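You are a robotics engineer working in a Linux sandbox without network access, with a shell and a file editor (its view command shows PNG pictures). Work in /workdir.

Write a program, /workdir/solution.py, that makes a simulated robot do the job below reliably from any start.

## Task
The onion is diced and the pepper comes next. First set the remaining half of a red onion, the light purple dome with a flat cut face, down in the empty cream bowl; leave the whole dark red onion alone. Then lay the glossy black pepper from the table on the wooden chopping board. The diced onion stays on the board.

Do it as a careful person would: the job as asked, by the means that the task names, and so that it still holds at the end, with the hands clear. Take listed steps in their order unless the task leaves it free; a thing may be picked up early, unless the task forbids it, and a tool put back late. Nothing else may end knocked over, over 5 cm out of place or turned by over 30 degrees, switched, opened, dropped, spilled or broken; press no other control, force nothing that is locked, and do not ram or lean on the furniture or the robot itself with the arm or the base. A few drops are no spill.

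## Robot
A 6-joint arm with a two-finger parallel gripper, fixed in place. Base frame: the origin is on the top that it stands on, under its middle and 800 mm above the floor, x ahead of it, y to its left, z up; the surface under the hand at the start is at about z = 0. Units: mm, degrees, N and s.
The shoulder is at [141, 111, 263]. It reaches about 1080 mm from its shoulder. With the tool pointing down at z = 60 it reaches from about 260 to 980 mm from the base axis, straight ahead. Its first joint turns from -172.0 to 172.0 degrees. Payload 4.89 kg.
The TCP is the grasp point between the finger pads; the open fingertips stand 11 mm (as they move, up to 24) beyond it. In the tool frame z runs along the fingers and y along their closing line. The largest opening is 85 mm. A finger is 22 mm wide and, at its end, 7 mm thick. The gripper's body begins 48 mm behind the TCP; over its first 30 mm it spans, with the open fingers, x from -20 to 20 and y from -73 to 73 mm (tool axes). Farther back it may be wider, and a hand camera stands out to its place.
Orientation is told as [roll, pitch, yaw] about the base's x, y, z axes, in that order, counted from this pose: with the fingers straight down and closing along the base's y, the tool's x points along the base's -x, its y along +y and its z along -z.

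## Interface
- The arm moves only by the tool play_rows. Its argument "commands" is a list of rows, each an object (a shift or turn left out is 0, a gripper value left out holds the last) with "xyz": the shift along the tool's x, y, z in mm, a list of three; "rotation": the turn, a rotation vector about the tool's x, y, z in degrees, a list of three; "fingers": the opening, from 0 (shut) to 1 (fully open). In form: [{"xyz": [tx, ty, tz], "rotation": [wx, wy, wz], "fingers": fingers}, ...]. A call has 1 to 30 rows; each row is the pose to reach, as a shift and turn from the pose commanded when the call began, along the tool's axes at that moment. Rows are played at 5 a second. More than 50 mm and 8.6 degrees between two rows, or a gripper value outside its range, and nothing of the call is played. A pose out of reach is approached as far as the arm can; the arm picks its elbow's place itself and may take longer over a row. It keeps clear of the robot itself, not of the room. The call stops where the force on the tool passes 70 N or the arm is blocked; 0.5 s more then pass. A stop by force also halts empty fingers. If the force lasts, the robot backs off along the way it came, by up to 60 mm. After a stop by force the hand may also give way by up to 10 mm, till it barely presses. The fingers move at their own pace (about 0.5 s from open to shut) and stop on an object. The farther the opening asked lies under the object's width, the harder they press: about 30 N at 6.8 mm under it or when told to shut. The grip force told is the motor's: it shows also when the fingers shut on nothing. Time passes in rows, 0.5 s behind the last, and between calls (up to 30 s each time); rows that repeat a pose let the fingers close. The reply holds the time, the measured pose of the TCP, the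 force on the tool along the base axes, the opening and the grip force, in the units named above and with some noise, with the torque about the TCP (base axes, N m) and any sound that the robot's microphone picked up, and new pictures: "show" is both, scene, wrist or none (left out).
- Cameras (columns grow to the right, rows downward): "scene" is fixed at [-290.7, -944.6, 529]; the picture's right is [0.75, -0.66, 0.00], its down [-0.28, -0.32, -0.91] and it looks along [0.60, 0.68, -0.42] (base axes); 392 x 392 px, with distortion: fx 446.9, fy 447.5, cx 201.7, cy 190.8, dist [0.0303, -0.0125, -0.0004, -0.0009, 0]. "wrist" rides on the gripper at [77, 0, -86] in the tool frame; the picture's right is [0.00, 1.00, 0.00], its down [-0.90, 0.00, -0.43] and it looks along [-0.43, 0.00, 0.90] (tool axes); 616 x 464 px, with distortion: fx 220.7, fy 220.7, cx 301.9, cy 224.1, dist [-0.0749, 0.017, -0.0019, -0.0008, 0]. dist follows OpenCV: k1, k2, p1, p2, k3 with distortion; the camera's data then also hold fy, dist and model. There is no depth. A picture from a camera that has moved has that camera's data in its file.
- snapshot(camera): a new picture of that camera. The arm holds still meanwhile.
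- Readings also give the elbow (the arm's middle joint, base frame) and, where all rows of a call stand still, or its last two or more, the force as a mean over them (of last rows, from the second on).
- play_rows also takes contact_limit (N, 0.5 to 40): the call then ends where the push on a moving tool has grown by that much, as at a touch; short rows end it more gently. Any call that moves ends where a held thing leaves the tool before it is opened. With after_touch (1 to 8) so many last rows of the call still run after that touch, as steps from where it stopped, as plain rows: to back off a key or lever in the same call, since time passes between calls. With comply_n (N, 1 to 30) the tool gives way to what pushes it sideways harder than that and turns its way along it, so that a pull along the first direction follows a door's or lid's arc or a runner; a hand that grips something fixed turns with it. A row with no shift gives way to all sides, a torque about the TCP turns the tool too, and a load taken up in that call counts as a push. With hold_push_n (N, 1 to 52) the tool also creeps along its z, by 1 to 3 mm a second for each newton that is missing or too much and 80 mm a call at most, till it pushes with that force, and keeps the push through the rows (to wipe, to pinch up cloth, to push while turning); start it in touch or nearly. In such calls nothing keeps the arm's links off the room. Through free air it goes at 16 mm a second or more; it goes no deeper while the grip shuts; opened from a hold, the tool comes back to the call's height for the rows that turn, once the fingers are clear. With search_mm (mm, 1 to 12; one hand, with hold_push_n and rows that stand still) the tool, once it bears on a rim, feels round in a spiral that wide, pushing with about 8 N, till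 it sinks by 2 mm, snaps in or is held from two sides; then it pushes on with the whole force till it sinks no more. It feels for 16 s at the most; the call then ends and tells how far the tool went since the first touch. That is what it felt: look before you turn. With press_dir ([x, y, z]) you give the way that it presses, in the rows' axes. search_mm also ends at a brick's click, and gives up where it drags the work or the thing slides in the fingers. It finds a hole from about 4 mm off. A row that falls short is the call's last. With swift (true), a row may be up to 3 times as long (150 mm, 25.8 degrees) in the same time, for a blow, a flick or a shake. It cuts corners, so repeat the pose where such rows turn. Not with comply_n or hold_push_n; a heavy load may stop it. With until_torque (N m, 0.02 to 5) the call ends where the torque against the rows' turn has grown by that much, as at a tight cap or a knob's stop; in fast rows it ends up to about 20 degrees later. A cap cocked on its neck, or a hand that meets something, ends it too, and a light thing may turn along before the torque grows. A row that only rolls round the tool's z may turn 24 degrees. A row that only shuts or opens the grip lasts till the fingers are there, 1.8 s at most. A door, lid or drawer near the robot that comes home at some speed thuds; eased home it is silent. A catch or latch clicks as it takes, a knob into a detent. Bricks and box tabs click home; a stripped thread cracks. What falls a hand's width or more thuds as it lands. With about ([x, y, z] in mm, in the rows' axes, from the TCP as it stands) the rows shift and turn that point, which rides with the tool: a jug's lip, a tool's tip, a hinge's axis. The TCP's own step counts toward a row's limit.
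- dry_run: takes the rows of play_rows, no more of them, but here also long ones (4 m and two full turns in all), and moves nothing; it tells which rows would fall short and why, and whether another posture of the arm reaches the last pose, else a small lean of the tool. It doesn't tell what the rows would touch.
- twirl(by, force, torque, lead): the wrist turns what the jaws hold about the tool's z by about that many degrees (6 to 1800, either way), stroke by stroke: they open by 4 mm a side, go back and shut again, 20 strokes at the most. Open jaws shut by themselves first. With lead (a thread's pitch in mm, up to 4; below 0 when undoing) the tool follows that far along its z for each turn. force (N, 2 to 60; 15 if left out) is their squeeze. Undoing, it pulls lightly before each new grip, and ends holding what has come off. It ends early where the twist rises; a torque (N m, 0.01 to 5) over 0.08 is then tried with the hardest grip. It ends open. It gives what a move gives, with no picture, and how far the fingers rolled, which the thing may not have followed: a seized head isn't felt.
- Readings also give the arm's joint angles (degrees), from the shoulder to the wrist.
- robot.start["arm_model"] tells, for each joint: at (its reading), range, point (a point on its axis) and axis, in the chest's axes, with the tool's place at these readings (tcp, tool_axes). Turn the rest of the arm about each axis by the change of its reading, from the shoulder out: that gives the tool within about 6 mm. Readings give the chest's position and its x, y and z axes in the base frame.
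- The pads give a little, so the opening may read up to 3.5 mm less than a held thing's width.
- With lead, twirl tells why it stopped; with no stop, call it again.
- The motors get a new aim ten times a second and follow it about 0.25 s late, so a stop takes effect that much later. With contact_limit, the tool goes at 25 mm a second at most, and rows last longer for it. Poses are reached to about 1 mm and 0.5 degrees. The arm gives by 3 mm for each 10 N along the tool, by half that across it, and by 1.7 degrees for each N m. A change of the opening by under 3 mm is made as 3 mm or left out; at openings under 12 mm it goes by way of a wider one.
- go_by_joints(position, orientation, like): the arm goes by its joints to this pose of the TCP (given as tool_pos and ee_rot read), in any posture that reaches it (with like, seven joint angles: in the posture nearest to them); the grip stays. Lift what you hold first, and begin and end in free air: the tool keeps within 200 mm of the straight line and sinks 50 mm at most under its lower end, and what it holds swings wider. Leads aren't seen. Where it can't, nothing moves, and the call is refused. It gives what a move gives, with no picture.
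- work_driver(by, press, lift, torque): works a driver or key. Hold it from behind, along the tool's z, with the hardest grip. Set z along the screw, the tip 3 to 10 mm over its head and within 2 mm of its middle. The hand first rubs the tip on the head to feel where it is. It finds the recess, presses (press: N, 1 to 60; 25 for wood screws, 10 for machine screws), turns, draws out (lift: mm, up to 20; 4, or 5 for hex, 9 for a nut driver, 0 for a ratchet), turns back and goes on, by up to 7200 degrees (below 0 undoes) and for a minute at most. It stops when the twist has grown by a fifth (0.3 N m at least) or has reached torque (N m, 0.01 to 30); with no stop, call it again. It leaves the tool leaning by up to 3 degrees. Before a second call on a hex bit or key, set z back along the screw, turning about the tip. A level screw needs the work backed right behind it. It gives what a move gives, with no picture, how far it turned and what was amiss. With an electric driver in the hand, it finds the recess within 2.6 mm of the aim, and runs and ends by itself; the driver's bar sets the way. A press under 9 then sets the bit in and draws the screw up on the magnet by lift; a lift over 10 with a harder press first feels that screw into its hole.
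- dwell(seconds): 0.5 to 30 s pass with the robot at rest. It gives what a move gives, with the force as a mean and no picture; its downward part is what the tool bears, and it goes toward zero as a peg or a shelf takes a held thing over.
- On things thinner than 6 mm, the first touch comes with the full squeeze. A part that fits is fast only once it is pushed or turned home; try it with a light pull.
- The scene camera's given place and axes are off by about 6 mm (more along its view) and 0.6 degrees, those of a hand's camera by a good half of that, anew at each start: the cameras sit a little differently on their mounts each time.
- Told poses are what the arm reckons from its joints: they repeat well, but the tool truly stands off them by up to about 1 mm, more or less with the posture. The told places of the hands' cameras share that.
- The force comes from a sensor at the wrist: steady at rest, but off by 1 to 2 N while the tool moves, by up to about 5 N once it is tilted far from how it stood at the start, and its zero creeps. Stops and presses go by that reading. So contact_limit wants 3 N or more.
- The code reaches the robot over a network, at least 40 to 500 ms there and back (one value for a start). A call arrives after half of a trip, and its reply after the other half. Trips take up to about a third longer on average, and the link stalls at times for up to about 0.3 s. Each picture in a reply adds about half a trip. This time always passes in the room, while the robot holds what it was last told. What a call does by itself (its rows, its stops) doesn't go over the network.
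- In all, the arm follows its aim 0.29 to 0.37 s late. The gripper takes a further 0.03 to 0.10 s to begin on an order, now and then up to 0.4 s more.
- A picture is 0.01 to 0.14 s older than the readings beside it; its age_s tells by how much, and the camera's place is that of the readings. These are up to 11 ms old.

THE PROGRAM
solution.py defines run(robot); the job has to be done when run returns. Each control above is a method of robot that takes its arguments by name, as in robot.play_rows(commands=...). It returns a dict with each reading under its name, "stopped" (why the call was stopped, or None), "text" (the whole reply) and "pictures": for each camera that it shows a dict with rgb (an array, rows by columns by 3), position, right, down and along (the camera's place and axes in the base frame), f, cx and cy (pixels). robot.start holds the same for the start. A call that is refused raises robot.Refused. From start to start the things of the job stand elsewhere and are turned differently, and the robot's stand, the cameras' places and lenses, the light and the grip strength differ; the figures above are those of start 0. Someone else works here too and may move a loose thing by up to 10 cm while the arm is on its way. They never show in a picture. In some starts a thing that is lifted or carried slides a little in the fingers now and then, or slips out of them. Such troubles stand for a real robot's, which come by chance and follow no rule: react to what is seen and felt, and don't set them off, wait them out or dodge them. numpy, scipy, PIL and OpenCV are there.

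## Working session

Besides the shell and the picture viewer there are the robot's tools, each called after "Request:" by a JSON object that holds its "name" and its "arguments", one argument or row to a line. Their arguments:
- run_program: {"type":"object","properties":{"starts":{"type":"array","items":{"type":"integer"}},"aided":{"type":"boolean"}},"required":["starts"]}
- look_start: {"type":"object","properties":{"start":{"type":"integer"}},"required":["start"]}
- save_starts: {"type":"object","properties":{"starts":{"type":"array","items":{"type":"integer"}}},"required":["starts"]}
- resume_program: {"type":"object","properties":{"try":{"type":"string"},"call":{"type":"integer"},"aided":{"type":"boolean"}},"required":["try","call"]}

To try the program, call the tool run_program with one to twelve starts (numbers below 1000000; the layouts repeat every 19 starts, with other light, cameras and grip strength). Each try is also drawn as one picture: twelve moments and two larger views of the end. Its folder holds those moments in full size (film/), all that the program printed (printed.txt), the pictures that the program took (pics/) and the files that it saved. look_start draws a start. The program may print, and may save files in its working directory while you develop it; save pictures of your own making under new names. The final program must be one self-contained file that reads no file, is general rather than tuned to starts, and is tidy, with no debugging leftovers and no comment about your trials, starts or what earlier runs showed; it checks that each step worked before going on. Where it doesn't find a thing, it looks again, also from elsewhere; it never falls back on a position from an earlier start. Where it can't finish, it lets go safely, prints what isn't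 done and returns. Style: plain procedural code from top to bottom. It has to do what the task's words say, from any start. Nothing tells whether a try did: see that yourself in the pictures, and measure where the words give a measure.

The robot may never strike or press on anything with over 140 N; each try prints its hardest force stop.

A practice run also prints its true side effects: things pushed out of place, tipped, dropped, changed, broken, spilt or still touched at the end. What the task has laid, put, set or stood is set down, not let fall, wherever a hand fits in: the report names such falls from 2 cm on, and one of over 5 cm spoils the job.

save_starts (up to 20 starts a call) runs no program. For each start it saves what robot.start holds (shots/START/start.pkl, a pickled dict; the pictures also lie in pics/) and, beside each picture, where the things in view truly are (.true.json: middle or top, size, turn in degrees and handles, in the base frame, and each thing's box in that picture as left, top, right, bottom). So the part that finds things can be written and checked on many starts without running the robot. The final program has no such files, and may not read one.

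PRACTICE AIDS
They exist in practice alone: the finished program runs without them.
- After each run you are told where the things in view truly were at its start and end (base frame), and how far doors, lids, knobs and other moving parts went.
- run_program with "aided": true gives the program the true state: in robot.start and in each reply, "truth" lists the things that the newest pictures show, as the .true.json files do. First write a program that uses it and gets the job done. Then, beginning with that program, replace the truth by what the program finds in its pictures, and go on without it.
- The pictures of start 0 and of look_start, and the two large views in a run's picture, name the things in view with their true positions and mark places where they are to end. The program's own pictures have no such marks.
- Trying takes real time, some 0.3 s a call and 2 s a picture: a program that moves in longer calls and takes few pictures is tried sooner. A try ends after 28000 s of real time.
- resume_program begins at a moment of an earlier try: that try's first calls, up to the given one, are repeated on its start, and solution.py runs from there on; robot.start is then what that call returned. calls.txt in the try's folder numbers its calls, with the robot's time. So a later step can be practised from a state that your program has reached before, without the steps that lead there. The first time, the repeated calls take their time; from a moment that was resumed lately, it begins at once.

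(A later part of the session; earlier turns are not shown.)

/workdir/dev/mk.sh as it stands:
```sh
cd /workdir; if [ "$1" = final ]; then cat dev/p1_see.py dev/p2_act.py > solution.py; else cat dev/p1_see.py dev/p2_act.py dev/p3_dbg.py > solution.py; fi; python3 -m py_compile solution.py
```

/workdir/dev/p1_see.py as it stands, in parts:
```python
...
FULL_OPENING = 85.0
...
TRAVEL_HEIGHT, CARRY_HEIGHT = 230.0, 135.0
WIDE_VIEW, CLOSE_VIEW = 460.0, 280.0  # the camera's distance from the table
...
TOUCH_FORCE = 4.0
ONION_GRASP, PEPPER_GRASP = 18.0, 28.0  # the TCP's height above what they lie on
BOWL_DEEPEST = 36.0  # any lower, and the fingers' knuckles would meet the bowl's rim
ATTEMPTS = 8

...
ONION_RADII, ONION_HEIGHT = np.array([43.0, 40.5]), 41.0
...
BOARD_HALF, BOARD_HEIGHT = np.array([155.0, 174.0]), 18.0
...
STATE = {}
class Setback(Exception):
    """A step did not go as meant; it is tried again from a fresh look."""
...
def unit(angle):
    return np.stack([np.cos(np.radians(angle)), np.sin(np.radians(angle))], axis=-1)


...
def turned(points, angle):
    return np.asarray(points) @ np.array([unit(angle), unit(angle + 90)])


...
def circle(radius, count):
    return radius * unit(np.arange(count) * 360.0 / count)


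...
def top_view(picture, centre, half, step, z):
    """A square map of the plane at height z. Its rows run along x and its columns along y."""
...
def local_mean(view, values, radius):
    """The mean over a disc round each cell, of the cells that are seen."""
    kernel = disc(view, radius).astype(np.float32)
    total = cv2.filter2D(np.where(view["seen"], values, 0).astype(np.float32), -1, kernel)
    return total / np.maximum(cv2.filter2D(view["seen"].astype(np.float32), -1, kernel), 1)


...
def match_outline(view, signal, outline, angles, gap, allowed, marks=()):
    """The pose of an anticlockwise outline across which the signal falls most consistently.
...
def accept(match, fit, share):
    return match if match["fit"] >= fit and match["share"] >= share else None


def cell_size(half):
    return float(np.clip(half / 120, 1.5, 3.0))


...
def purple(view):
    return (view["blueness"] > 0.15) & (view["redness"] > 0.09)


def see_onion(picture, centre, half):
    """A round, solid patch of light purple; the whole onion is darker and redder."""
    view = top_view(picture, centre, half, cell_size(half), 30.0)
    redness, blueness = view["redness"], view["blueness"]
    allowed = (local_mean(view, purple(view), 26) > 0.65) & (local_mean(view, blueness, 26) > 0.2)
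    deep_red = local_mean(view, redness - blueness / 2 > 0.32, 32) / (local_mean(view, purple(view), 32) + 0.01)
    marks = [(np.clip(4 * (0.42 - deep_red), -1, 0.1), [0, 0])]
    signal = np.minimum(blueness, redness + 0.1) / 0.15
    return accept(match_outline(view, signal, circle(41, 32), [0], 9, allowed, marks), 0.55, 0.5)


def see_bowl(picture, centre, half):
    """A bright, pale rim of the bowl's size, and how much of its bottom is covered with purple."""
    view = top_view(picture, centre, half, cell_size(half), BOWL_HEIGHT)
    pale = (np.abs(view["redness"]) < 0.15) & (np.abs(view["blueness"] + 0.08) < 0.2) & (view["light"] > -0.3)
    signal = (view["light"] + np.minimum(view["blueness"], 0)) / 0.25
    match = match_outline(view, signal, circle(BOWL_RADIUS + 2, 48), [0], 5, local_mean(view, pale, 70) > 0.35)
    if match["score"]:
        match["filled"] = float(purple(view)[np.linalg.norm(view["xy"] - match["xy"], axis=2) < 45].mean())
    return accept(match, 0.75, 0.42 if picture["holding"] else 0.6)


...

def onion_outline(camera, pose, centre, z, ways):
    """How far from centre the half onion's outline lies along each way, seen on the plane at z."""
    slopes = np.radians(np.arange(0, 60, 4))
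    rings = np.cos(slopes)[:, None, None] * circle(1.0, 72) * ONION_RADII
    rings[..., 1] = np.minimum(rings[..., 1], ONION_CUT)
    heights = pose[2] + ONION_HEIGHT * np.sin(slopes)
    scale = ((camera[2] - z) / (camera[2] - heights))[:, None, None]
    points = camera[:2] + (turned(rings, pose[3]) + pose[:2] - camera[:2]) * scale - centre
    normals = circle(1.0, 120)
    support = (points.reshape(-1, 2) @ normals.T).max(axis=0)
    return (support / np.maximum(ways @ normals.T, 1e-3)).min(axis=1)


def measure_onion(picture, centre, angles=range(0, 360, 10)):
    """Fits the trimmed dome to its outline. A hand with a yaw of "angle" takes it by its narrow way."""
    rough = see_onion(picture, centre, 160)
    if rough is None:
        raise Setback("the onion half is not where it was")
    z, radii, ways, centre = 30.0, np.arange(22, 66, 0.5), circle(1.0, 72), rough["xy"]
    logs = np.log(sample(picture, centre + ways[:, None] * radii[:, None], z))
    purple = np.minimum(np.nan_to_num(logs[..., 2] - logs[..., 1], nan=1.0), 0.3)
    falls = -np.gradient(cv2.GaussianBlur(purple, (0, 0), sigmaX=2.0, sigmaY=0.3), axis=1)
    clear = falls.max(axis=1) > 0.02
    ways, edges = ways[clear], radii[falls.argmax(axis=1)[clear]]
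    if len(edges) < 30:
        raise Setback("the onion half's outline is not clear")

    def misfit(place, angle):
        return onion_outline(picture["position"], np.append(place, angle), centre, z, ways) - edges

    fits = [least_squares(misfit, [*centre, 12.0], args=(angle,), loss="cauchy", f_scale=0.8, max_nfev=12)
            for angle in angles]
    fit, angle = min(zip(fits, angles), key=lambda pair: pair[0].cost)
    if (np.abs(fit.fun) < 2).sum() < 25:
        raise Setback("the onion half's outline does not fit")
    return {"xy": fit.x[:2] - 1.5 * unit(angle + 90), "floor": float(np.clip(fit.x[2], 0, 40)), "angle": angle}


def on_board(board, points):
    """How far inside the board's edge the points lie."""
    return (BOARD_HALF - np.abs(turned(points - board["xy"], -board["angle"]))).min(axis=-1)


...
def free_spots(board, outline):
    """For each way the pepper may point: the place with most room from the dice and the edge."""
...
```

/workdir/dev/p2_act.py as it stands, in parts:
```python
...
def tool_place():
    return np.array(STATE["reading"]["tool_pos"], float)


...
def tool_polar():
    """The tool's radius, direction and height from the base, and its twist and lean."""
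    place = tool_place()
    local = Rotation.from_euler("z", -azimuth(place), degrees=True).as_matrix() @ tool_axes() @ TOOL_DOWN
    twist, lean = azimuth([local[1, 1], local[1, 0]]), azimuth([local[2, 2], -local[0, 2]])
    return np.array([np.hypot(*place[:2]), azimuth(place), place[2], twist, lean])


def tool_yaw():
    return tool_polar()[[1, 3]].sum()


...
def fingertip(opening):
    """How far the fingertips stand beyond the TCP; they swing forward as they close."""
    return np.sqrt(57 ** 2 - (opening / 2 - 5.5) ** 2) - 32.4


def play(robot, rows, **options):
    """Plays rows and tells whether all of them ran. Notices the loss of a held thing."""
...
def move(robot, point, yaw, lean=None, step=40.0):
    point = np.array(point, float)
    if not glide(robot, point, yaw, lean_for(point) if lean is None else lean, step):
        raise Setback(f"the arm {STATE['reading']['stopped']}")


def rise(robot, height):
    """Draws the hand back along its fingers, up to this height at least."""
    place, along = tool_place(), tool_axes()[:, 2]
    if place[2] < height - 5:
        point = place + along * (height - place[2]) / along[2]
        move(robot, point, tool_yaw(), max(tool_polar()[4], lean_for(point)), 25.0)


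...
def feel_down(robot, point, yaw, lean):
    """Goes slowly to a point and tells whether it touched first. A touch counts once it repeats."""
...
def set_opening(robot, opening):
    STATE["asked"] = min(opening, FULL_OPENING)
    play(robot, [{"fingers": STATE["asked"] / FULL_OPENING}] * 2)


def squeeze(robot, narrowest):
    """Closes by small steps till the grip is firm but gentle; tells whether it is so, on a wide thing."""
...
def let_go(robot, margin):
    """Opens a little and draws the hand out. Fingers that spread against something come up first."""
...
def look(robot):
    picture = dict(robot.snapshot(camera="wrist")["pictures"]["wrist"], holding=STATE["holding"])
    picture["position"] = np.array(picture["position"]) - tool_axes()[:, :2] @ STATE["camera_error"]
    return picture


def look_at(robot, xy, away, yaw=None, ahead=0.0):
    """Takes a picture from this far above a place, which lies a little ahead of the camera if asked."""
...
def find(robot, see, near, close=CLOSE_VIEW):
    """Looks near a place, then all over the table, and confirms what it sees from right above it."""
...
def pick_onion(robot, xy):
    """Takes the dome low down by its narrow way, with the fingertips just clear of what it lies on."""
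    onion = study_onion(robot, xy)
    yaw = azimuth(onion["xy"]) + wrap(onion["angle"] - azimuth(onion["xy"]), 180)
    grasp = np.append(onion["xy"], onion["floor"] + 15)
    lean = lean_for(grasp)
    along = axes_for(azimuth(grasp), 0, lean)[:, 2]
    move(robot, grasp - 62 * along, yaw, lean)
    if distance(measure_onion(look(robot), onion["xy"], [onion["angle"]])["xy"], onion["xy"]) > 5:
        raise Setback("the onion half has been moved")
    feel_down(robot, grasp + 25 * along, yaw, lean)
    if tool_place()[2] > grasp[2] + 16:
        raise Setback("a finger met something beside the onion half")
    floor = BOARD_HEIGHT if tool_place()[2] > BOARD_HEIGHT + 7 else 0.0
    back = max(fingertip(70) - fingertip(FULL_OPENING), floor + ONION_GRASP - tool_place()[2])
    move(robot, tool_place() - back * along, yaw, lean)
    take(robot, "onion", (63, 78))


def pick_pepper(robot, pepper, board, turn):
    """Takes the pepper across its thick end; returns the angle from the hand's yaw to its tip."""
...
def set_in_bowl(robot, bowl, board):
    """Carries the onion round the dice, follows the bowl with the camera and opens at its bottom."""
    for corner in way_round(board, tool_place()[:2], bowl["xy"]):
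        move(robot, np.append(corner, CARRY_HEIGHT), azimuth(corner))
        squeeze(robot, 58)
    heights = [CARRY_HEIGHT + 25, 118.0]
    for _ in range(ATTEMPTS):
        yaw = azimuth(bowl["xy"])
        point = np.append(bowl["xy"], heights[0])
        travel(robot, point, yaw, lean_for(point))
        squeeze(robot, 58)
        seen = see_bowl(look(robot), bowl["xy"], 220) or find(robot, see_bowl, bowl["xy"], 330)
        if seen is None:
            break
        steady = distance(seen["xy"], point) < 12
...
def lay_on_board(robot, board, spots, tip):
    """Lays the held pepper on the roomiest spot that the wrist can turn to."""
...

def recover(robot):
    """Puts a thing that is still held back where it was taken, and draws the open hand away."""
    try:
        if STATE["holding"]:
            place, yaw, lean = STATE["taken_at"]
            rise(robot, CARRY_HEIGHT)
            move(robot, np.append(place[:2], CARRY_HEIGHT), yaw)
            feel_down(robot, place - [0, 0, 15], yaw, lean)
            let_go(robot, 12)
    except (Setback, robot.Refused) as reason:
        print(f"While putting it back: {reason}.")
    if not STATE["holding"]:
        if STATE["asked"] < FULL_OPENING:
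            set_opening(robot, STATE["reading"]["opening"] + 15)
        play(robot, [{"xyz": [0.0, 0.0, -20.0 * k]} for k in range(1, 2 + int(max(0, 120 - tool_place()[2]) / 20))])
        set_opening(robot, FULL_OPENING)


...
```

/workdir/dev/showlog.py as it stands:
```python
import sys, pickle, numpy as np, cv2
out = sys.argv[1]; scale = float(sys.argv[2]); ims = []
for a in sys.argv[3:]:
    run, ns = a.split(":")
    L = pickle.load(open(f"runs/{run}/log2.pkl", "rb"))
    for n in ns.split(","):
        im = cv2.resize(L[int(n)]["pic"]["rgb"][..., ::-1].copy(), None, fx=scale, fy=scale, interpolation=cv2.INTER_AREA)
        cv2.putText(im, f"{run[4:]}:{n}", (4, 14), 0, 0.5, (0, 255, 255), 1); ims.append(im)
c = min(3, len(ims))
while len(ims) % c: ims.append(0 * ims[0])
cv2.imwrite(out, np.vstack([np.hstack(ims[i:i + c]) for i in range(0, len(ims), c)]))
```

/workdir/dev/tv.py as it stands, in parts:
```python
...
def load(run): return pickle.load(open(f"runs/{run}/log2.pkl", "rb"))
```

```bash
cd /workdir; cat > dev/x_slip.py <<'EOF'

def _show(tag):
    r = STATE["reading"]; print(tag, "t", r["clock"], r["tool_pos"], "w", r["opening"], "g", r["grasp_force"], "F", r["contact_force"], r["stopped"], flush=True)
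def take(robot, thing, widths):
    set_opening(robot, min(widths[1], FULL_OPENING - 4))
    if not squeeze(robot, widths[0]):
        raise Setback("no hold")
    _show(" gripped")
    STATE["holding"], STATE["taken_at"] = thing, (tool_place(), tool_yaw(), tool_polar()[4])
    try:
        if MODE == "steps":
            for d in (4, 4, 8, 16, 30, 30):
                play(robot, [{"xyz": [0, 0, -d]}] * 3); _show("  up")
        else:
            p = tool_place(); move(robot, [p[0], p[1], 135], tool_yaw(), 0, MODE)
        _show(" lifted")
        p = tool_place(); y = tool_yaw()
        for k in range(2):
            move(robot, p + [-60, -60, 0], y); move(robot, p, y); _show("  swung")
    except Setback:
        _show(" LOST"); raise
def run(robot):
    global MODE, ONION_GRASP, GRIP_FORCE
    STATE.update(reading=robot.start, holding=None, asked=FULL_OPENING, camera_error=np.zeros(2), blocked=0)
    near = np.array([448., -399])
    for MODE, ONION_GRASP, GRIP_FORCE in CFG:
        print("CFG", MODE, ONION_GRASP, GRIP_FORCE)
        try:
            near = find(robot, see_onion, near)["xy"]
            pick_onion(robot, near)
        except Setback as e: print(" setback", e)
        recover(robot)
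EOF
cat dev/p1_see.py dev/p2_act.py dev/x_slip.py > solution.py; echo 'CFG=[("steps",18,18),(25.,18,18),("steps",18,18),(10.,18,18),(25.,16,18),(25.,18,23),(25.,21,18),(25.,18,18)]' >> solution.py
```

```text
(no output)
```

Request:
{"name": "run_program", "arguments": {
  "starts": [41]
}}

```text
start 41: the program ran to its end; ended at 387 s after 248 calls; force stops 0; side effects: onion piece was pushed out of place; picture: runs/015_start41/film.png
truly, at the start (base frame, mm): onion half middle [448.0, -399.0, 38.0], turned 131.0 degrees; cereal bowl middle [907.0, -227.0, 34.0], turned -58.0 degrees; poblano pepper middle [451.0, -769.0, 25.0], turned -68.0 degrees; chopping board top [509.0, -356.0, 18.0], turned -180.0 degrees; enamel bowl middle [156.0, -371.0, 49.0], turned -180.0 degrees; celery stick middle [167.0, -368.0, 38.0], turned 178.0 degrees; celery stick middle [153.0, -416.0, 8.0], turned -179.0 degrees; celery stick middle [148.0, -388.0, 8.0], turned 179.0 degrees; celery stick middle [156.0, -320.0, 8.0], turned 178.0 degrees; measuring jug middle [30.0, -710.0, 73.0], turned 20.0 degrees; casserole lid middle [-220.0, -470.0, 135.0], turned -100.0 degrees; paper towel middle [361.0, -700.0, 2.0], its own corners [[392.0, -547.0, 0.0], [222.0, -768.0, 1.0], [331.0, -852.0, 10.0], [502.0, -633.0, 0.0]], 100% lying open; onion piece middle [457.0, -344.0, 21.0], turned -180.0 degrees; onion piece middle [462.0, -328.0, 31.0], turned 179.0 degrees; onion piece middle [493.0, -436.0, 21.0], turned -180.0 degrees; onion piece middle [503.0, -421.0, 28.0], turned 179.0 degrees
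truly, at the end (base frame, mm): onion half middle [406.0, -452.0, 38.0], turned -165.0 degrees; cereal bowl middle [907.0, -227.0, 34.0], turned -58.0 degrees; poblano pepper middle [451.0, -769.0, 25.0], turned -68.0 degrees; chopping board top [509.0, -356.0, 18.0], turned -180.0 degrees; onion piece middle [494.0, -437.0, 21.0], turned 179.0 degrees; onion piece middle [505.0, -430.0, 23.0], turned 119.0 degrees; onion piece middle [488.0, -397.0, 20.0], turned -118.0 degrees; onion piece middle [504.0, -398.0, 30.0], turned -174.0 degrees; onion piece middle [504.0, -401.0, 27.0], turned -177.0 degrees; onion piece middle [504.0, -417.0, 21.0], turned -175.0 degrees; onion piece middle [511.0, -442.0, 21.0], turned -180.0 degrees; onion piece middle [509.0, -395.0, 30.0], turned -94.0 degrees; onion piece middle [505.0, -411.0, 21.0], turned -174.0 degrees; onion piece middle [513.0, -430.0, 22.0], turned -178.0 degrees; onion piece middle [496.0, -387.0, 23.0], turned -156.0 degrees; onion piece middle [517.0, -452.0, 21.0], turned -180.0 degrees
 gripped t 136.2 [449.2, -400.9, 41.3] w 74.5 g 18.0 F [-1.0, 0.2, 3.6] None
  up t 137.6 [449.5, -401.2, 43.8] w 74.5 g 17.5 F [0.4, 0.0, -1.8] None
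  up t 138.9 [449.4, -400.9, 48.1] w 74.2 g 17.6 F [0.5, -0.2, -1.9] None
  up t 140.3 [449.3, -401.0, 56.9] w 74.5 g 17.9 F [0.1, -0.3, -1.6] None
  up t 141.7 [449.0, -400.7, 72.8] w 74.2 g 17.6 F [0.0, 0.3, -2.0] None
  up t 143.0 [449.1, -400.7, 102.6] w 74.5 g 17.2 F [0.2, -0.2, -1.7] None
  up t 144.4 [449.0, -400.6, 132.3] w 74.2 g 17.7 F [0.0, -0.1, -2.0] None
 lifted t 144.4 [449.0, -400.6, 132.3] w 74.2 g 17.7 F [0.0, -0.1, -2.0] None
  swung t 147.5 [449.4, -400.0, 132.3] w 74.2 g 17.3 F [-0.2, 0.1, -1.6] None
  swung t 150.6 [449.0, -400.3, 132.9] w 74.5 g 17.7 F [0.4, -0.4, -1.7] None
CFG 10.0 18 18
 gripped t 187.2 [451.3, -402.9, 43.4] w 73.1 g 16.9 F [0.0, 0.6, 1.4] None
 lifted t 190.2 [450.7, -403.8, 134.3] w 73.1 g 16.6 F [0.6, 1.0, -1.8] None
  swung t 193.3 [450.2, -402.9, 133.9] w 73.1 g 16.7 F [0.2, 0.2, -1.5] None
  swung t 196.4 [451.5, -403.5, 134.0] w 73.1 g 16.7 F [0.2, 0.3, -0.7] None
CFG 25.0 16 18
 gripped t 238.1 [454.4, -403.2, 39.9] w 72.0 g 14.3 F [0.3, -0.2, 1.0] None
 lifted t 239.8 [453.7, -402.0, 134.5] w 71.6 g 14.0 F [0.2, 0.4, -1.0] None
  swung t 242.9 [454.0, -402.3, 134.7] w 69.8 g 8.9 F [0.1, 0.3, -1.3] None
  swung t 246.1 [454.6, -401.7, 134.2] w 69.8 g 8.8 F [-0.9, 0.0, -1.3] None
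CFG 25.0 18 23
 gripped t 286.7 [456.0, -404.0, 41.9] w 70.6 g 30.2 F [-0.9, 0.4, 3.8] None
 lifted t 288.5 [454.8, -403.7, 133.5] w 70.6 g 29.7 F [-0.3, 0.5, -1.5] None
  swung t 291.6 [454.9, -403.3, 133.3] w 69.5 g 26.7 F [0.0, 0.2, -1.3] None
  swung t 294.7 [454.4, -402.7, 133.4] w 69.5 g 26.6 F [0.2, 0.2, -0.9] None
CFG 25.0 21 18
 gripped t 332.9 [457.1, -405.3, 43.9] w 71.3 g 18.9 F [0.0, 0.5, 0.9] None
 lifted t 334.7 [457.5, -405.1, 134.8] w 70.9 g 20.3 F [-0.3, 0.7, -1.2] None
  swung t 337.8 [457.9, -404.9, 135.4] w 69.1 g 13.6 F [0.0, 0.0, -0.7] None
 LOST t 339.1 [397.4, -465.8, 134.9] w 64.8 g 0.0 F [-0.4, 0.3, 0.2] stopped in row 4: the held thing left the tool; the commanded pose is now the measured one
 setback the onion slipped out of the fingers
CFG 25.0 18 18
 gripped t 364.6 [404.4, -451.8, 37.0] w 74.2 g 17.8 F [0.5, 0.5, 2.0] None
 lifted t 366.4 [403.8, -451.2, 134.0] w 74.2 g 16.9 F [-0.2, 0.8, -1.1] None
  swung t 369.6 [403.6, -451.1, 133.9] w 74.2 g 17.3 F [-0.7, 0.7, -1.6] None
  swung t 372.7 [404.1, -451.7, 134.1] w 73.4 g 15.6 F [-0.2, 0.0, -1.5] None
```

```bash
cd /workdir; head -40 runs/015_start41/printed.txt; sh dev/mk.sh
```

```text
CFG steps 18 18
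 gripped t 37.7 [448.3, -399.3, 36.5] w 74.2 g 16.9 F [-0.1, -0.5, 1.0] None
  up t 39.1 [448.2, -399.6, 39.0] w 74.2 g 17.3 F [0.2, 0.1, -2.4] None
  up t 40.4 [448.3, -399.5, 43.5] w 74.2 g 17.0 F [0.2, -0.1, -2.3] None
  up t 41.8 [448.3, -399.4, 52.0] w 74.2 g 17.4 F [-0.1, -0.1, -2.3] None
  up t 43.2 [448.0, -399.3, 67.8] w 74.2 g 17.0 F [-0.2, 0.0, -1.9] None
  up t 44.5 [448.0, -399.2, 97.6] w 74.2 g 17.2 F [0.2, -0.1, -1.1] None
  up t 45.9 [448.1, -399.2, 128.0] w 74.2 g 17.0 F [0.0, 0.0, -1.7] None
 lifted t 45.9 [448.1, -399.2, 128.0] w 74.2 g 17.0 F [0.0, 0.0, -1.7] None
  swung t 49.0 [448.0, -399.0, 128.0] w 74.2 g 17.1 F [-0.5, -0.1, -1.3] None
  swung t 52.1 [448.6, -398.8, 127.7] w 74.2 g 16.8 F [-0.3, -0.1, -1.4] None
CFG 25.0 18 18
 gripped t 90.8 [448.5, -400.8, 37.0] w 74.2 g 17.1 F [-0.3, 0.2, 1.8] None
 lifted t 92.5 [449.2, -400.4, 134.3] w 73.4 g 16.2 F [0.1, 0.0, -1.7] None
  swung t 95.7 [449.9, -400.6, 134.1] w 72.7 g 14.0 F [-0.3, -0.3, -2.2] None
  swung t 98.8 [449.4, -400.1, 134.9] w 72.7 g 13.7 F [-0.3, 0.1, -1.4] None
CFG steps 18 18
 gripped t 136.2 [449.2, -400.9, 41.3] w 74.5 g 18.0 F [-1.0, 0.2, 3.6] None
  up t 137.6 [449.5, -401.2, 43.8] w 74.5 g 17.5 F [0.4, 0.0, -1.8] None
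  up t 138.9 [449.4, -400.9, 48.1] w 74.2 g 17.6 F [0.5, -0.2, -1.9] None
  up t 140.3 [449.3, -401.0, 56.9] w 74.5 g 17.9 F [0.1, -0.3, -1.6] None
  up t 141.7 [449.0, -400.7, 72.8] w 74.2 g 17.6 F [0.0, 0.3, -2.0] None
  up t 143.0 [449.1, -400.7, 102.6] w 74.5 g 17.2 F [0.2, -0.2, -1.7] None
  up t 144.4 [449.0, -400.6, 132.3] w 74.2 g 17.7 F [0.0, -0.1, -2.0] None
 lifted t 144.4 [449.0, -400.6, 132.3] w 74.2 g 17.7 F [0.0, -0.1, -2.0] None
  swung t 147.5 [449.4, -400.0, 132.3] w 74.2 g 17.3 F [-0.2, 0.1, -1.6] None
  swung t 150.6 [449.0, -400.3, 132.9] w 74.5 g 17.7 F [0.4, -0.4, -1.7] None
CFG 10.0 18 18
 gripped t 187.2 [451.3, -402.9, 43.4] w 73.1 g 16.9 F [0.0, 0.6, 1.4] None
 lifted t 190.2 [450.7, -403.8, 134.3] w 73.1 g 16.6 F [0.6, 1.0, -1.8] None
  swung t 193.3 [450.2, -402.9, 133.9] w 73.1 g 16.7 F [0.2, 0.2, -1.5] None
  swung t 196.4 [451.5, -403.5, 134.0] w 73.1 g 16.7 F [0.2, 0.3, -0.7] None
CFG 25.0 16 18
 gripped t 238.1 [454.4, -403.2, 39.9] w 72.0 g 14.3 F [0.3, -0.2, 1.0] None
 lifted t 239.8 [453.7, -402.0, 134.5] w 71.6 g 14.0 F [0.2, 0.4, -1.0] None
  swung t 242.9 [454.0, -402.3, 134.7] w 69.8 g 8.9 F [0.1, 0.3, -1.3] None
  swung t 246.1 [454.6, -401.7, 134.2] w 69.8 g 8.8 F [-0.9, 0.0, -1.3] None
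CFG 25.0 18 23
 gripped t 286.7 [456.0, -404.0, 41.9] w 70.6 g 30.2 F [-0.9, 0.4, 3.8] None
 lifted t 288.5 [454.8, -403.7, 133.5] w 70.6 g 29.7 F [-0.3, 0.5, -1.5] None
```

```bash
cd /workdir; grep -n snapshot runs/014_start45/calls.txt | sed -n 35,39p; tail -25 runs/014_start45/trace.txt | cut -c1-150 | head -12
cat > dev/x_look.py <<'EOF'

def run(robot):
    global _R
    _R = robot
    STATE.update(reading=robot.start, holding=None, asked=FULL_OPENING, camera_error=np.zeros(2), blocked=0)
    xy = np.array([612., -103])
    look_at(robot, xy, 460, ahead=50); look_at(robot, xy, 280, ahead=28); look_at(robot, xy, 220); look_at(robot, xy, 200, 80); look_at(robot, xy, 200, -100)
    move(robot, [612, -103, 85], 0); look(robot)
    _pk.dump(_LOG, open("log2.pkl", "wb"))
EOF
cat dev/p1_see.py dev/p2_act.py dev/p3_dbg.py dev/x_look.py > solution.py
```

```text
125:125 198.4 s snapshot
127:127 200.7 s snapshot
129:129 203.1 s snapshot
131:131 205.4 s snapshot
133:133 208.4 s snapshot
study_onion [[348.4 -278.3]] -> {xy=[353.5 -277.0] floor=24.8 angle=270} | t169 [352.7 -353.6 138.7] w84.8 g0.1 F[1.00 0.60 0.00]
see_onion [pic33 [353.5 -277.0] 160] -> {xy=[349.5 -276.5] angle=0 fit=1.10 share=1.00} 
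measure_onion [pic33 [353.5 -277.0] [270]] -> {xy=[353.4 -275.2] floor=23.6 angle=270} 
feel_down [[353.5 -277.0 14.8] -90.0 0] -> True | t177 [354.1 -277.1 28.7] w84.8 g0.5 F[0.30 0.90 1.90]
squeeze [63] -> True | t182 [354.0 -276.9 36.8] w73.6 g14.1 F[0.40 0.70 1.20]
squeeze [57] -> True | t184 [353.3 -277.1 134.4] w73.6 g14.4 F[0.60 0.50 -1.00]
take [onion [63 78]] -> None | t184 [353.3 -277.1 134.4] w73.6 g14.4 F[0.60 0.50 -1.00]
squeeze [58] -> True | t188 [284.0 -222.2 134.1] w72.0 g15.1 F[1.00 0.20 -1.80]
squeeze [58] -> True | t190 [359.5 0.80 134.6] w72.0 g15.3 F[0.20 -0.40 -1.40]
recover [] -> None | t196 [706.9 3.9 176.8] w85.3 g0.1 F[0.10 0.30 -0.70]
see_bowl [pic34 [783.5 3.1] 450] -> {xy=[783.5 0.11] angle=0 fit=1.00 share=1.00 filled=0.00} 
see_bowl [pic35 [783.5 0.11] 180] -> {xy=[782.0 3.1] angle=0 fit=1.00 share=1.00 filled=0.00} 
```

Request:
{"name": "resume_program", "arguments": {
  "try": "014_start45",
  "call": 127
}}

```text
start 45: the program ran to its end; ended at 223 s after 14 calls; force stops 0; side effects: onion half was dropped, not set down; picture: runs/016_start45/film.png
truly, at the start (base frame, mm): onion half middle [448.0, -449.0, 38.0], turned 131.0 degrees; cereal bowl middle [780.0, 0.0, 34.0], turned -33.0 degrees; poblano pepper middle [349.0, -591.0, 26.0], turned -179.0 degrees; chopping board top [509.0, -406.0, 18.0], turned -180.0 degrees; celery stick middle [167.0, -418.0, 38.0], turned 178.0 degrees; enamel bowl middle [156.0, -421.0, 49.0], turned -180.0 degrees; celery stick middle [148.0, -438.0, 8.0], turned 179.0 degrees; celery stick middle [153.0, -466.0, 8.0], turned -179.0 degrees; celery stick middle [156.0, -370.0, 8.0], turned 178.0 degrees; onion piece middle [439.0, -363.0, 22.0], turned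 -180.0 degrees; onion piece middle [451.0, -369.0, 27.0], turned -178.0 degrees; onion piece middle [462.0, -378.0, 31.0], turned 179.0 degrees; onion piece middle [457.0, -394.0, 21.0], turned -180.0 degrees; onion piece middle [465.0, -387.0, 24.0], turned 176.0 degrees; onion piece middle [466.0, -368.0, 22.0], turned -180.0 degrees; onion piece middle [494.0, -400.0, 35.0], turned 180.0 degrees
truly, at the end (base frame, mm): onion half middle [612.0, -103.0, 19.0], turned -9.0 degrees; cereal bowl middle [780.0, 0.0, 34.0], turned -33.0 degrees; poblano pepper middle [348.0, -591.0, 26.0], turned -179.0 degrees; chopping board top [509.0, -406.0, 18.0], turned 180.0 degrees; onion piece middle [586.0, -271.0, 21.0], turned -164.0 degrees; onion piece middle [590.0, -275.0, 21.0], turned -164.0 degrees; onion piece middle [602.0, -284.0, 20.0], turned -155.0 degrees; onion piece middle [581.0, -282.0, 20.0], turned 65.0 degrees; onion piece middle [564.0, -280.0, 20.0], turned 125.0 degrees; onion piece middle [595.0, -287.0, 19.0], turned 146.0 degrees; onion piece middle [569.0, -291.0, 20.0], turned -41.0 degrees; onion piece middle [587.0, -296.0, 19.0], turned 139.0 degrees; onion piece middle [616.0, -297.0, 19.0], turned -57.0 degrees; onion piece middle [607.0, -300.0, 19.0], turned 147.0 degrees; onion piece middle [542.0, -296.0, 23.0], turned 180.0 degrees; onion piece middle [546.0, -298.0, 23.0], turned -180.0 degrees
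truly, parts that move: kitchen scale tare button slides from 0 (shut) to 2 (open) mm: -0 at the start, -0 to -0 on the way, -0 at the end
```

```bash
cd /workdir; sh dev/mk.sh; python3 dev/showlog.py /tmp/a.png 0.8 016_start45:0,1,2,3,4,5
```

```text
(no output)
```

View /tmp/a.png

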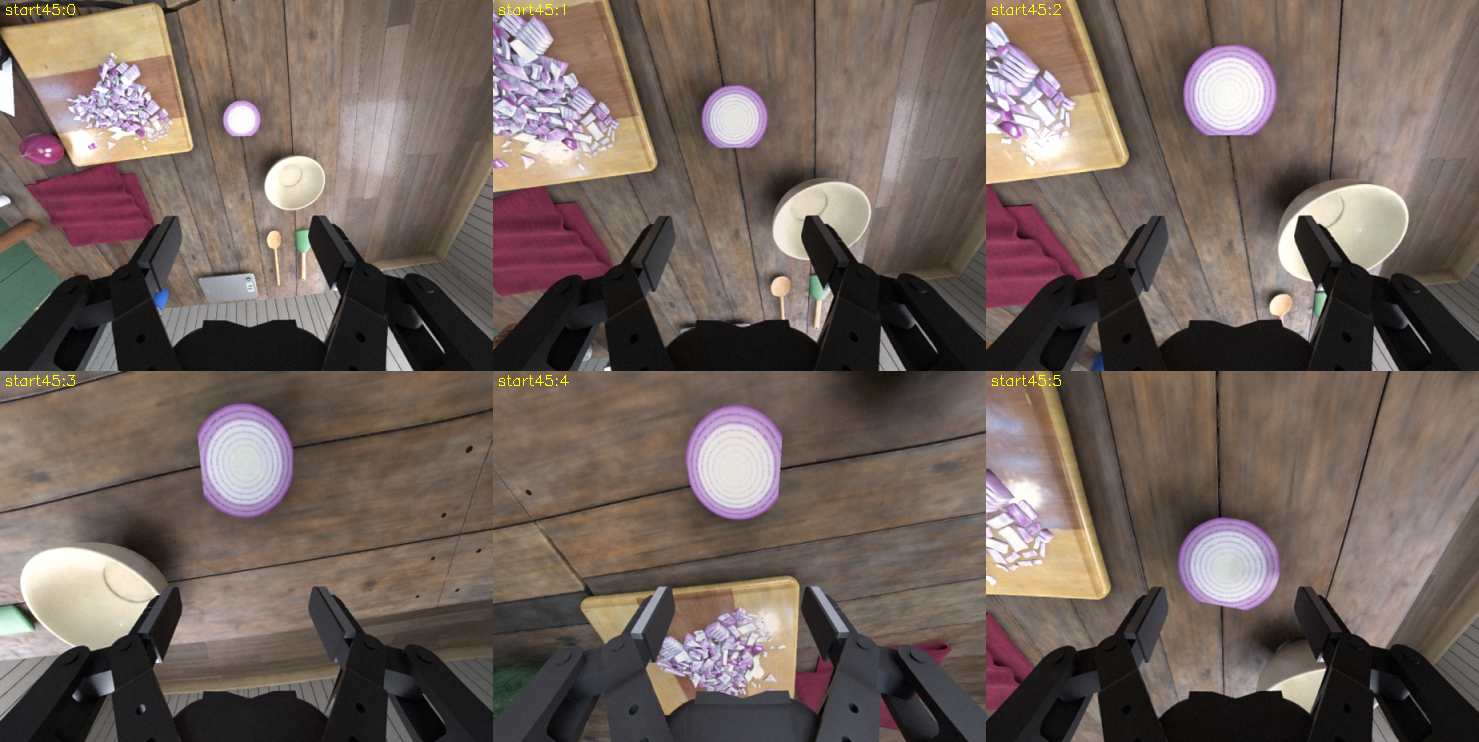

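```bash
cd /workdir; cat dev/all.py | head -60; cat > /tmp/prof.py <<'EOF'
import sys, pickle; sys.path.insert(0,"dev")
from p1_see import *
np.set_printoptions(precision=2, suppress=True, linewidth=200)
for run, ns in (("016_start45",(0,1,3,5)),("014_start45",(36,37))):
    L = pickle.load(open(f"runs/{run}/log2.pkl","rb"))
    for n in ns:
        p = L[n]["pic"]; v = top_view(p, [612,-103], 80, 1.5, 39)
        m = purple(v); c = v["xy"][m & (np.linalg.norm(v["xy"]-[612,-103],axis=2)<60)].mean(0)
        r = np.linalg.norm(v["xy"]-c,axis=2)
        print(run, n, c)
        for k in ("light","redness","blueness"):
            print("  ",k[:5], np.array([np.nanmedian(v[k][(r>=a)&(r<a+3)]) for a in range(18,51,3)]))
EOF
python3 /tmp/prof.py
```

```text
exec(open("dev/ev2.py").read())
D=[e for e in list(logs()) if e["stage"] in (0,2,4) and not e["pic"]["holding"] and not (e["id"].startswith("008_start24") and e["stage"]==2)]
S=list(shots())
report("onion",[e for e in D if e["stage"]==0]+S,75,0.5)
report("onion",[e for e in D if e["stage"]>0],30,0.5)
accept=lambda m,a,b:m
R=[]
for e in D+S:
    b,ba=e["truth"]["board"]; m=see_onion(e["pic"],b+turned(np.array([-60,203.]),ba),70)
    if m["share"]>0.4: R.append((round(m["fit"],2),e["id"]))
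print("whole",sorted(R)[::-1][:5])
report("bowl",[e for e in D if distance(e["truth"]["bowl"][0],e["pic"]["position"])<350 or int(e["id"].split(":")[1])%2==0]+S,25,0.6)
print("filled",[(e["stage"],round(see_bowl(e["pic"],e["truth"]["bowl"][0],150).get("filled",-1),2)) for e in D if distance(e["truth"]["bowl"][0],e["pic"]["position"])<70])
report("pepper",[e for e in D if e["stage"]<4 and int(e["id"].split(":")[1])%2==0]+S,45,0.7)
016_start45 0 [ 609.2  -102.32]
   light [ 0.73  0.73  0.72  0.69  0.56  0.42  0.32  0.16 -0.2  -0.22 -0.21]
   redne [-0.02 -0.01 -0.01  0.02  0.07  0.14  0.19  0.21  0.2   0.13  0.13]
   bluen [ 0.    0.01  0.01  0.04  0.13  0.23  0.29  0.29  0.14 -0.07 -0.1 ]
016_start45 1 [ 610.48 -101.35]
   light [ 0.7   0.69  0.67  0.66  0.56  0.37  0.28  0.13 -0.23 -0.27 -0.26]
   redne [-0.03 -0.03 -0.02 -0.01  0.03  0.11  0.17  0.2   0.18  0.12  0.1 ]
   bluen [ 0.01  0.02  0.03  0.05  0.12  0.24  0.3   0.33  0.14 -0.09 -0.11]
016_start45 3 [ 608.01 -101.28]
   light [ 0.76  0.75  0.73  0.71  0.58  0.4   0.28  0.13 -0.19 -0.24 -0.22]
   redne [-0.05 -0.05 -0.04 -0.03  0.03  0.11  0.18  0.2   0.18  0.12  0.1 ]
   bluen [ 0.05  0.06  0.07  0.1   0.17  0.27  0.34  0.35  0.1  -0.09 -0.11]
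016_start45 5 [ 613.08 -101.96]
   light [ 0.66  0.66  0.65  0.62  0.59  0.34  0.27  0.19  0.01 -0.21 -0.21]
   redne [-0.08 -0.07 -0.07 -0.06 -0.05  0.06  0.09  0.15  0.17  0.1   0.09]
   bluen [ 0.04  0.05  0.06  0.08  0.1   0.24  0.28  0.33  0.27  0.02 -0.09]
014_start45 36 [ 607.56 -102.98]
   light [ 0.55  0.55  0.55  0.5   0.39  0.27  0.17  0.03 -0.26 -0.33 -0.32]
   redne [-0.02 -0.02 -0.02  0.01  0.11  0.18  0.23  0.19  0.16  0.15  0.14]
   bluen [-0.    0.    0.    0.05  0.16  0.26  0.27  0.17  0.02 -0.09 -0.11]
014_start45 37 [ 622.37 -107.48]
   light [ 0.58  0.58  0.58  0.49  0.33 -0.05 -0.27 -0.24 -0.24 -0.23 -0.21]
   redne [-0.03 -0.03 -0.02  0.03  0.1   0.11  0.13  0.13  0.13  0.12  0.11]
   bluen [-0.01 -0.01  0.    0.06  0.07  0.04  0.02 -0.06 -0.08 -0.1  -0.11]
```

```bash
cd /workdir; cp dev/p1_see.py dev/p1_v2.py; cp dev/p2_act.py dev/p2_v2.py; python3 - <<'EOF'
import re
s = open("dev/p1_see.py").read()
old = s[s.index("def see_onion("):s.index("def see_bowl(")]
new = '''def see_dome(picture, centre, half):
    """A round, solid patch of light purple; the whole onion is darker and redder."""
    view = top_view(picture, centre, half, cell_size(half), 30.0)
    redness, blueness = view["redness"], view["blueness"]
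    allowed = (local_mean(view, purple(view), 26) > 0.65) & (local_mean(view, blueness, 26) > 0.2)
    deep_red = local_mean(view, redness - blueness / 2 > 0.32, 32) / (local_mean(view, purple(view), 32) + 0.01)
    marks = [(np.clip(4 * (0.42 - deep_red), -1, 0.1), [0, 0])]
    signal = np.minimum(blueness, redness + 0.1) / 0.15
    return accept(match_outline(view, signal, circle(41, 32), [0], 9, allowed, marks), 0.55, 0.5)


def see_cut_face(picture, centre, half, floor):
    """A white disc in a purple ring."""
    view = top_view(picture, centre, half, cell_size(half), floor + ONION_HEIGHT)
    white = (view["light"] > 0) & (np.abs(view["redness"]) < 0.15) & (view["blueness"] > -0.15) & ~purple(view)
    allowed = (local_mean(view, white, 24) > 0.9) & (local_mean(view, purple(view), 44) > 0.1)
    signal = np.minimum(view["blueness"], view["redness"] + 0.2) / 0.15
    return accept(match_outline(view, signal, circle(41, 32), [0], 5, allowed), 0.65, 0.7)


def see_onion(picture, centre, half):
    """The onion half with its dome up or, as it may lie after a slip, with its cut face up."""
    dome = see_dome(picture, centre, half)
    if dome:
        return dict(dome, upturned=False)
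    face = see_cut_face(picture, centre, half, 0.0) or see_cut_face(picture, centre, half, BOARD_HEIGHT)
    return face and dict(face, upturned=True)


'''
s = s.replace(old, new)
s = s.replace('''def onion_outline(camera, pose, centre, z, ways):''', '''def onion_outline(camera, pose, upturned, centre, z, ways):''')
s = s.replace('''    heights = pose[2] + ONION_HEIGHT * np.sin(slopes)
''', '''    heights = pose[2] + ONION_HEIGHT * (1 - np.sin(slopes) if upturned else np.sin(slopes))
''')
s = s.replace('''    z, radii, ways, centre = 30.0, np.arange(22, 66, 0.5), circle(1.0, 72), rough["xy"]
''', '''    centre, upturned = rough["xy"], rough["upturned"]
    z, radii, ways = 50.0 if upturned else 30.0, np.arange(22, 66, 0.5), circle(1.0, 72)
''')
s = s.replace('''np.append(place, angle), centre, z, ways)''', '''np.append(place, angle), upturned, centre, z, ways)''')
s = s.replace('''    return {"xy": fit.x[:2] - 1.5 * unit(angle + 90), "floor": float(np.clip(fit.x[2], 0, 40)), "angle": angle}
''', '''    return {"xy": fit.x[:2] - 1.5 * unit(angle + 90), "floor": float(np.clip(fit.x[2], 0, 40)), "angle": angle,
            "upturned": upturned}
''')
s = s.replace("ATTEMPTS = 8", "ATTEMPTS, RETAKES = 14, 3  # in all, and of a thing that fell into its place")
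s = s.replace('''ONION_GRASP, PEPPER_GRASP = 18.0, 28.0  # the TCP's height above what they lie on''', '''DOME_GRASP, UPTURNED_GRASP, PEPPER_GRASP = 18.0, 28.0, 28.0  # the TCP's height above what they lie on''')
open("dev/p1_see.py", "w").write(s)

s = open("dev/p2_act.py").read()
s = s.replace('''    back = max(fingertip(70) - fingertip(FULL_OPENING), floor + ONION_GRASP - tool_place()[2])
''', '''    height = floor + (UPTURNED_GRASP if onion["upturned"] else DOME_GRASP)
    back = max(fingertip(70) - fingertip(FULL_OPENING), height - tool_place()[2])
''')
old = s[s.index("def recover("):]
new = '''def put_back(robot):
    place, yaw, lean = STATE["taken_at"]
    rise(robot, CARRY_HEIGHT)
    move(robot, np.append(place[:2], CARRY_HEIGHT), yaw)
    feel_down(robot, place - [0, 0, 15], yaw, lean)
    let_go(robot, 12)


def withdraw(robot):
    if STATE["asked"] < FULL_OPENING:
        set_opening(robot, STATE["reading"]["opening"] + 15)
    play(robot, [{"xyz": [0.0, 0.0, -20.0 * k]} for k in range(1, 2 + int(max(0, 120 - tool_place()[2]) / 20))])
    set_opening(robot, FULL_OPENING)


def recover(robot):
    """Puts a thing that is still held back where it was taken, and draws the open hand away."""
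    for _ in range(3):
        try:
            if STATE["holding"]:
                put_back(robot)
            withdraw(robot)
            return
        except (Setback, robot.Refused) as reason:
            print(f"While letting go: {reason}.")


# ---------------------------------------------------------------- the job

def onion_into_bowl(robot, places):
    """Tells whether the onion half was seen in the bowl in the end."""
    board, set_down, retakes = None, False, RETAKES
    for attempts_left in range(ATTEMPTS, -1, -1):
        try:
            board = board or find(robot, see_board, tool_place()[:2], WIDE_VIEW)
            if not board:
                return False
            places["board"] = board["xy"]
            bowl = find(robot, see_bowl, places.get("bowl", 1.5 * board["xy"]))
            if not bowl:
                return False
            places["bowl"], in_place = bowl["xy"], bowl["filled"] > 0.12
            if not attempts_left or in_place and (set_down or not retakes):
                return in_place
            set_down, retakes = False, retakes - in_place
            onion = find(robot, see_onion, STATE.pop("lost_at", places.get("onion", board["xy"])))
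            if not onion:
                return in_place
            places["onion"] = onion["xy"]
            pick_onion(robot, onion["xy"])
            places["onion"] = places["bowl"] = set_in_bowl(robot, bowl, board)
            set_down = True
        except (Setback, robot.Refused) as reason:
            print(f"Looking again: {reason}.")
            recover(robot)
    return False


def pepper_onto_board(robot, places):
    """Tells whether the pepper was seen lying wholly on the board in the end."""
    set_down, retakes = False, RETAKES
    for attempts_left in range(ATTEMPTS, -1, -1):
        try:
            board = find(robot, see_board, places["board"], WIDE_VIEW)
            if not board:
                return False
            places["board"] = board["xy"]
            pepper = find(robot, see_pepper, STATE.pop("lost_at", places.get("pepper", board["xy"])))
            if not pepper:
                return False
            body = pepper["xy"] + turned(pepper["outline"][:-1], pepper["angle"])
            places["pepper"], in_place = pepper["xy"], bool(on_board(board, body).min() > 0)
            if not attempts_left or in_place and (set_down or not retakes):
                return in_place
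            set_down, retakes = False, retakes - in_place
            spots = free_spots(board, pepper["outline"])
            tip = pick_pepper(robot, pepper, board, 180 * (STATE["blocked"] % 2))
            places["pepper"] = lay_on_board(robot, board, spots, tip)
            set_down = True
        except (Setback, robot.Refused) as reason:
            print(f"Looking again: {reason}.")
            recover(robot)
    return False


def run(robot):
    STATE.clear()
    STATE.update(reading=robot.start, holding=None, asked=FULL_OPENING, camera_error=np.zeros(2), blocked=0)
    places = {}  # where each thing was last seen, and so where the next look for it begins
    if not onion_into_bowl(robot, places):
        print("Not done: the onion half is not in the bowl, and the pepper is not on the board.")
    elif not pepper_onto_board(robot, places):
        print("Not done: the pepper is not on the board.")
    else:
        print("Done: the onion half is in the bowl and the pepper lies on the board.")
    recover(robot)
'''
s = s.replace(old, new)
s = s.replace('''    heights = [CARRY_HEIGHT + 25, 118.0]
    for _ in range(ATTEMPTS):''', '''    heights = [CARRY_HEIGHT + 25, 118.0]
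    for _ in range(8):''')
open("dev/p2_act.py", "w").write(s)
EOF
cat > /tmp/t.py <<'EOF'
import sys, pickle; sys.path.insert(0,"dev")
from p1_see import *
for run, ns in (("016_start45",range(6)),("014_start45",(36,37))):
    L = pickle.load(open(f"runs/{run}/log2.pkl","rb"))
    for n in ns:
        p = L[n]["pic"]
        print(run, n, see_onion(p, np.array([600,-100.]), 450), see_onion(p, np.array([600,-100.]), 160))
        try: print("     ", measure_onion(p, np.array([610,-100.])))
        except Setback as e: print("     ", e)
EOF
python3 /tmp/t.py; cat dev/ev2.py
```

```text
016_start45 0 {'score': 0.7879075407981873, 'xy': array([ 612., -103.]), 'angle': 0, 'fit': 0.9678559303283691, 'share': 1.0, 'upturned': True} {'score': 0.8831190466880798, 'xy': array([ 612.5, -102.5]), 'angle': 0, 'fit': 0.9764567017555237, 'share': 1.0, 'upturned': True}
      {'xy': array([ 607.88078944, -102.55524717]), 'floor': 23.9629346035263, 'angle': 260, 'upturned': True}
016_start45 1 {'score': 0.7736738920211792, 'xy': array([ 612., -103.]), 'angle': 0, 'fit': 0.941178560256958, 'share': 1.0, 'upturned': True} {'score': 0.9118195176124573, 'xy': array([ 612.5, -102.5]), 'angle': 0, 'fit': 1.0, 'share': 1.0, 'upturned': True}
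      {'xy': array([ 609.97826106, -101.8019157 ]), 'floor': 11.73325925135165, 'angle': 260, 'upturned': True}
016_start45 2 {'score': 0.7711081504821777, 'xy': array([ 612., -103.]), 'angle': 0, 'fit': 0.9229356050491333, 'share': 1.0, 'upturned': True} {'score': 0.8995707631111145, 'xy': array([ 612.5, -102.5]), 'angle': 0, 'fit': 0.9889764785766602, 'share': 1.0, 'upturned': True}
      {'xy': array([ 611.14682495, -101.44155621]), 'floor': 6.5194787005506845, 'angle': 260, 'upturned': True}
016_start45 3 {'score': 0.8137702941894531, 'xy': array([ 609., -103.]), 'angle': 0, 'fit': 0.9583619832992554, 'share': 1.0, 'upturned': True} {'score': 0.9148593544960022, 'xy': array([ 609.5, -102.5]), 'angle': 0, 'fit': 0.9850600957870483, 'share': 1.0, 'upturned': True}
      {'xy': array([ 608.26409547, -102.16782478]), 'floor': 4.897117253887013, 'angle': 260, 'upturned': True}
016_start45 4 {'score': 0.7109490633010864, 'xy': array([ 615., -106.]), 'angle': 0, 'fit': 0.8802712559700012, 'share': 1.0, 'upturned': True} {'score': 0.8772686719894409, 'xy': array([ 614., -104.]), 'angle': 0, 'fit': 0.9592863321304321, 'share': 1.0, 'upturned': True}
      {'xy': array([ 612.48094148, -104.06531234]), 'floor': 5.66785240047902, 'angle': 260, 'upturned': True}
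016_start45 5 {'score': 0.7292497754096985, 'xy': array([ 603., -103.]), 'angle': 0, 'fit': 0.9902483224868774, 'share': 0.78125, 'upturned': True} {'score': 0.7951421737670898, 'xy': array([ 605., -101.]), 'angle': 0, 'fit': 0.9962825179100037, 'share': 0.8125, 'upturned': True}
      {'xy': array([ 607.92419052, -100.64774477]), 'floor': 14.784649888973634, 'angle': 200, 'upturned': True}
014_start45 36 {'score': 0.7916644811630249, 'xy': array([ 612., -106.]), 'angle': 0, 'fit': 0.9480771422386169, 'share': 1.0, 'upturned': True} {'score': 0.8987759947776794, 'xy': array([ 612.5, -105.5]), 'angle': 0, 'fit': 0.9730335474014282, 'share': 1.0, 'upturned': True}
      {'xy': array([ 612.95080336, -101.01046508]), 'floor': 17.91893720046689, 'angle': 290, 'upturned': True}
014_start45 37 None None
      the onion half is not where it was
import sys, time, warnings; sys.path.insert(0, "dev"); warnings.simplefilter("ignore")
from logs import *
import data
exec(open("dev/p1_see.py").read())
def old():
    for e in data.load():
        if e["tag"] in ("survey", "pepper_mid", "pepper_top", "pepper_low", "board", "onion_mid", "onion_top") and "poblano pepper" in e["known"]:
            yield dict(pic=dict(e["pic"], holding=None), id=e["id"], stage=0, truth={k: (data.where(e, n)[:2], e["known"][n]["yaw"]) for k, n in dict(onion="onion half", bowl="cereal bowl", pepper="poblano pepper", board="chopping board").items() if n in e["known"]})
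def peppers(D):
    out = []
    for e in D:
        if e["stage"] not in (0, 2) or e["pic"]["holding"]: continue
        p, a = e["truth"]["pepper"]; pic = e["pic"]
        if distance(p, pic["position"]) > 0.8 * pic["position"][2] or not np.isfinite(sample(pic, (p + circle(55, 12))[None], 26)).all(): continue
        out.append(e)
    return out
def score_pepper(e):
    p, a = e["truth"]["pepper"]; pic = e["pic"]
    m = see_pepper(pic, p + [20, -15], 160 if pic["position"][2] < 350 else 260)
    return (e["id"], round(pic["position"][2]), m and (round(m["fit"], 2), turned(m["xy"] - p, -a).round().astype(int).tolist(), int(wrap(m["angle"] - a - 180))))
def survey(args):
    kind, e = args
    global accept
    accept = lambda m, a, b: m
    pic = e["pic"]; wide = pic["position"][2] > 350
    c = pic["position"][:2] + (50 if wide else 28) * np.array(pic["along"][:2]) / np.linalg.norm(pic["along"][:2])
    half = 450 if wide else 180
    m = globals()["see_" + kind](pic, c, half)
    p = e["truth"][kind][0] if kind in e["truth"] else np.array([9e3, 9e3])
    if kind == "onion" and e["stage"] >= 2: p = e["truth"]["bowl"][0]
    vis = np.isfinite(sample(pic, (p + circle(55, 12))[None], 26)).all() and np.abs(p - c).max() < half - 70
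    return dict(id=e["id"], wide=wide, fit=round(m["fit"], 2), share=round(m["share"], 2), xy=m["xy"].round().tolist() if "xy" in m else None, err=distance(m["xy"], p) if "xy" in m else 999, vis=vis, off=round(distance(p, pic["position"])))
def report(kind, D, tol, share):
    from multiprocessing import Pool
    R = Pool(2).map(survey, [(kind, e) for e in D])
    for wide in (True, False):
        Q = [r for r in R if r["wide"] == wide]
        T = sorted((r for r in Q if r["err"] < tol and r["vis"]), key=lambda r: r["fit"]); F = sorted((r for r in Q if r["err"] >= tol and r["share"] >= share), key=lambda r: -r["fit"])
        print(kind, "wide" if wide else "close", len(Q), "true", len(T), [(r["id"], r["fit"], r["off"]) for r in T[:5]])
        print("   missed", [(r["id"], r["off"]) for r in Q if r["vis"] and r["err"] >= tol][:8])
        print("   false", [(r["id"], r["fit"], r["xy"]) for r in F[:5]])
def shots():
    for f in sorted(glob.glob("shots/*/start.pkl")):
        s = int(f.split("/")[1]); r = pickle.load(open(f, "rb"))
        yield dict(pic=dict(r["pictures"]["wrist"], holding=None), id=f"shot{s}", stage=0, truth=TRUTH[s % 19], start=s)
```

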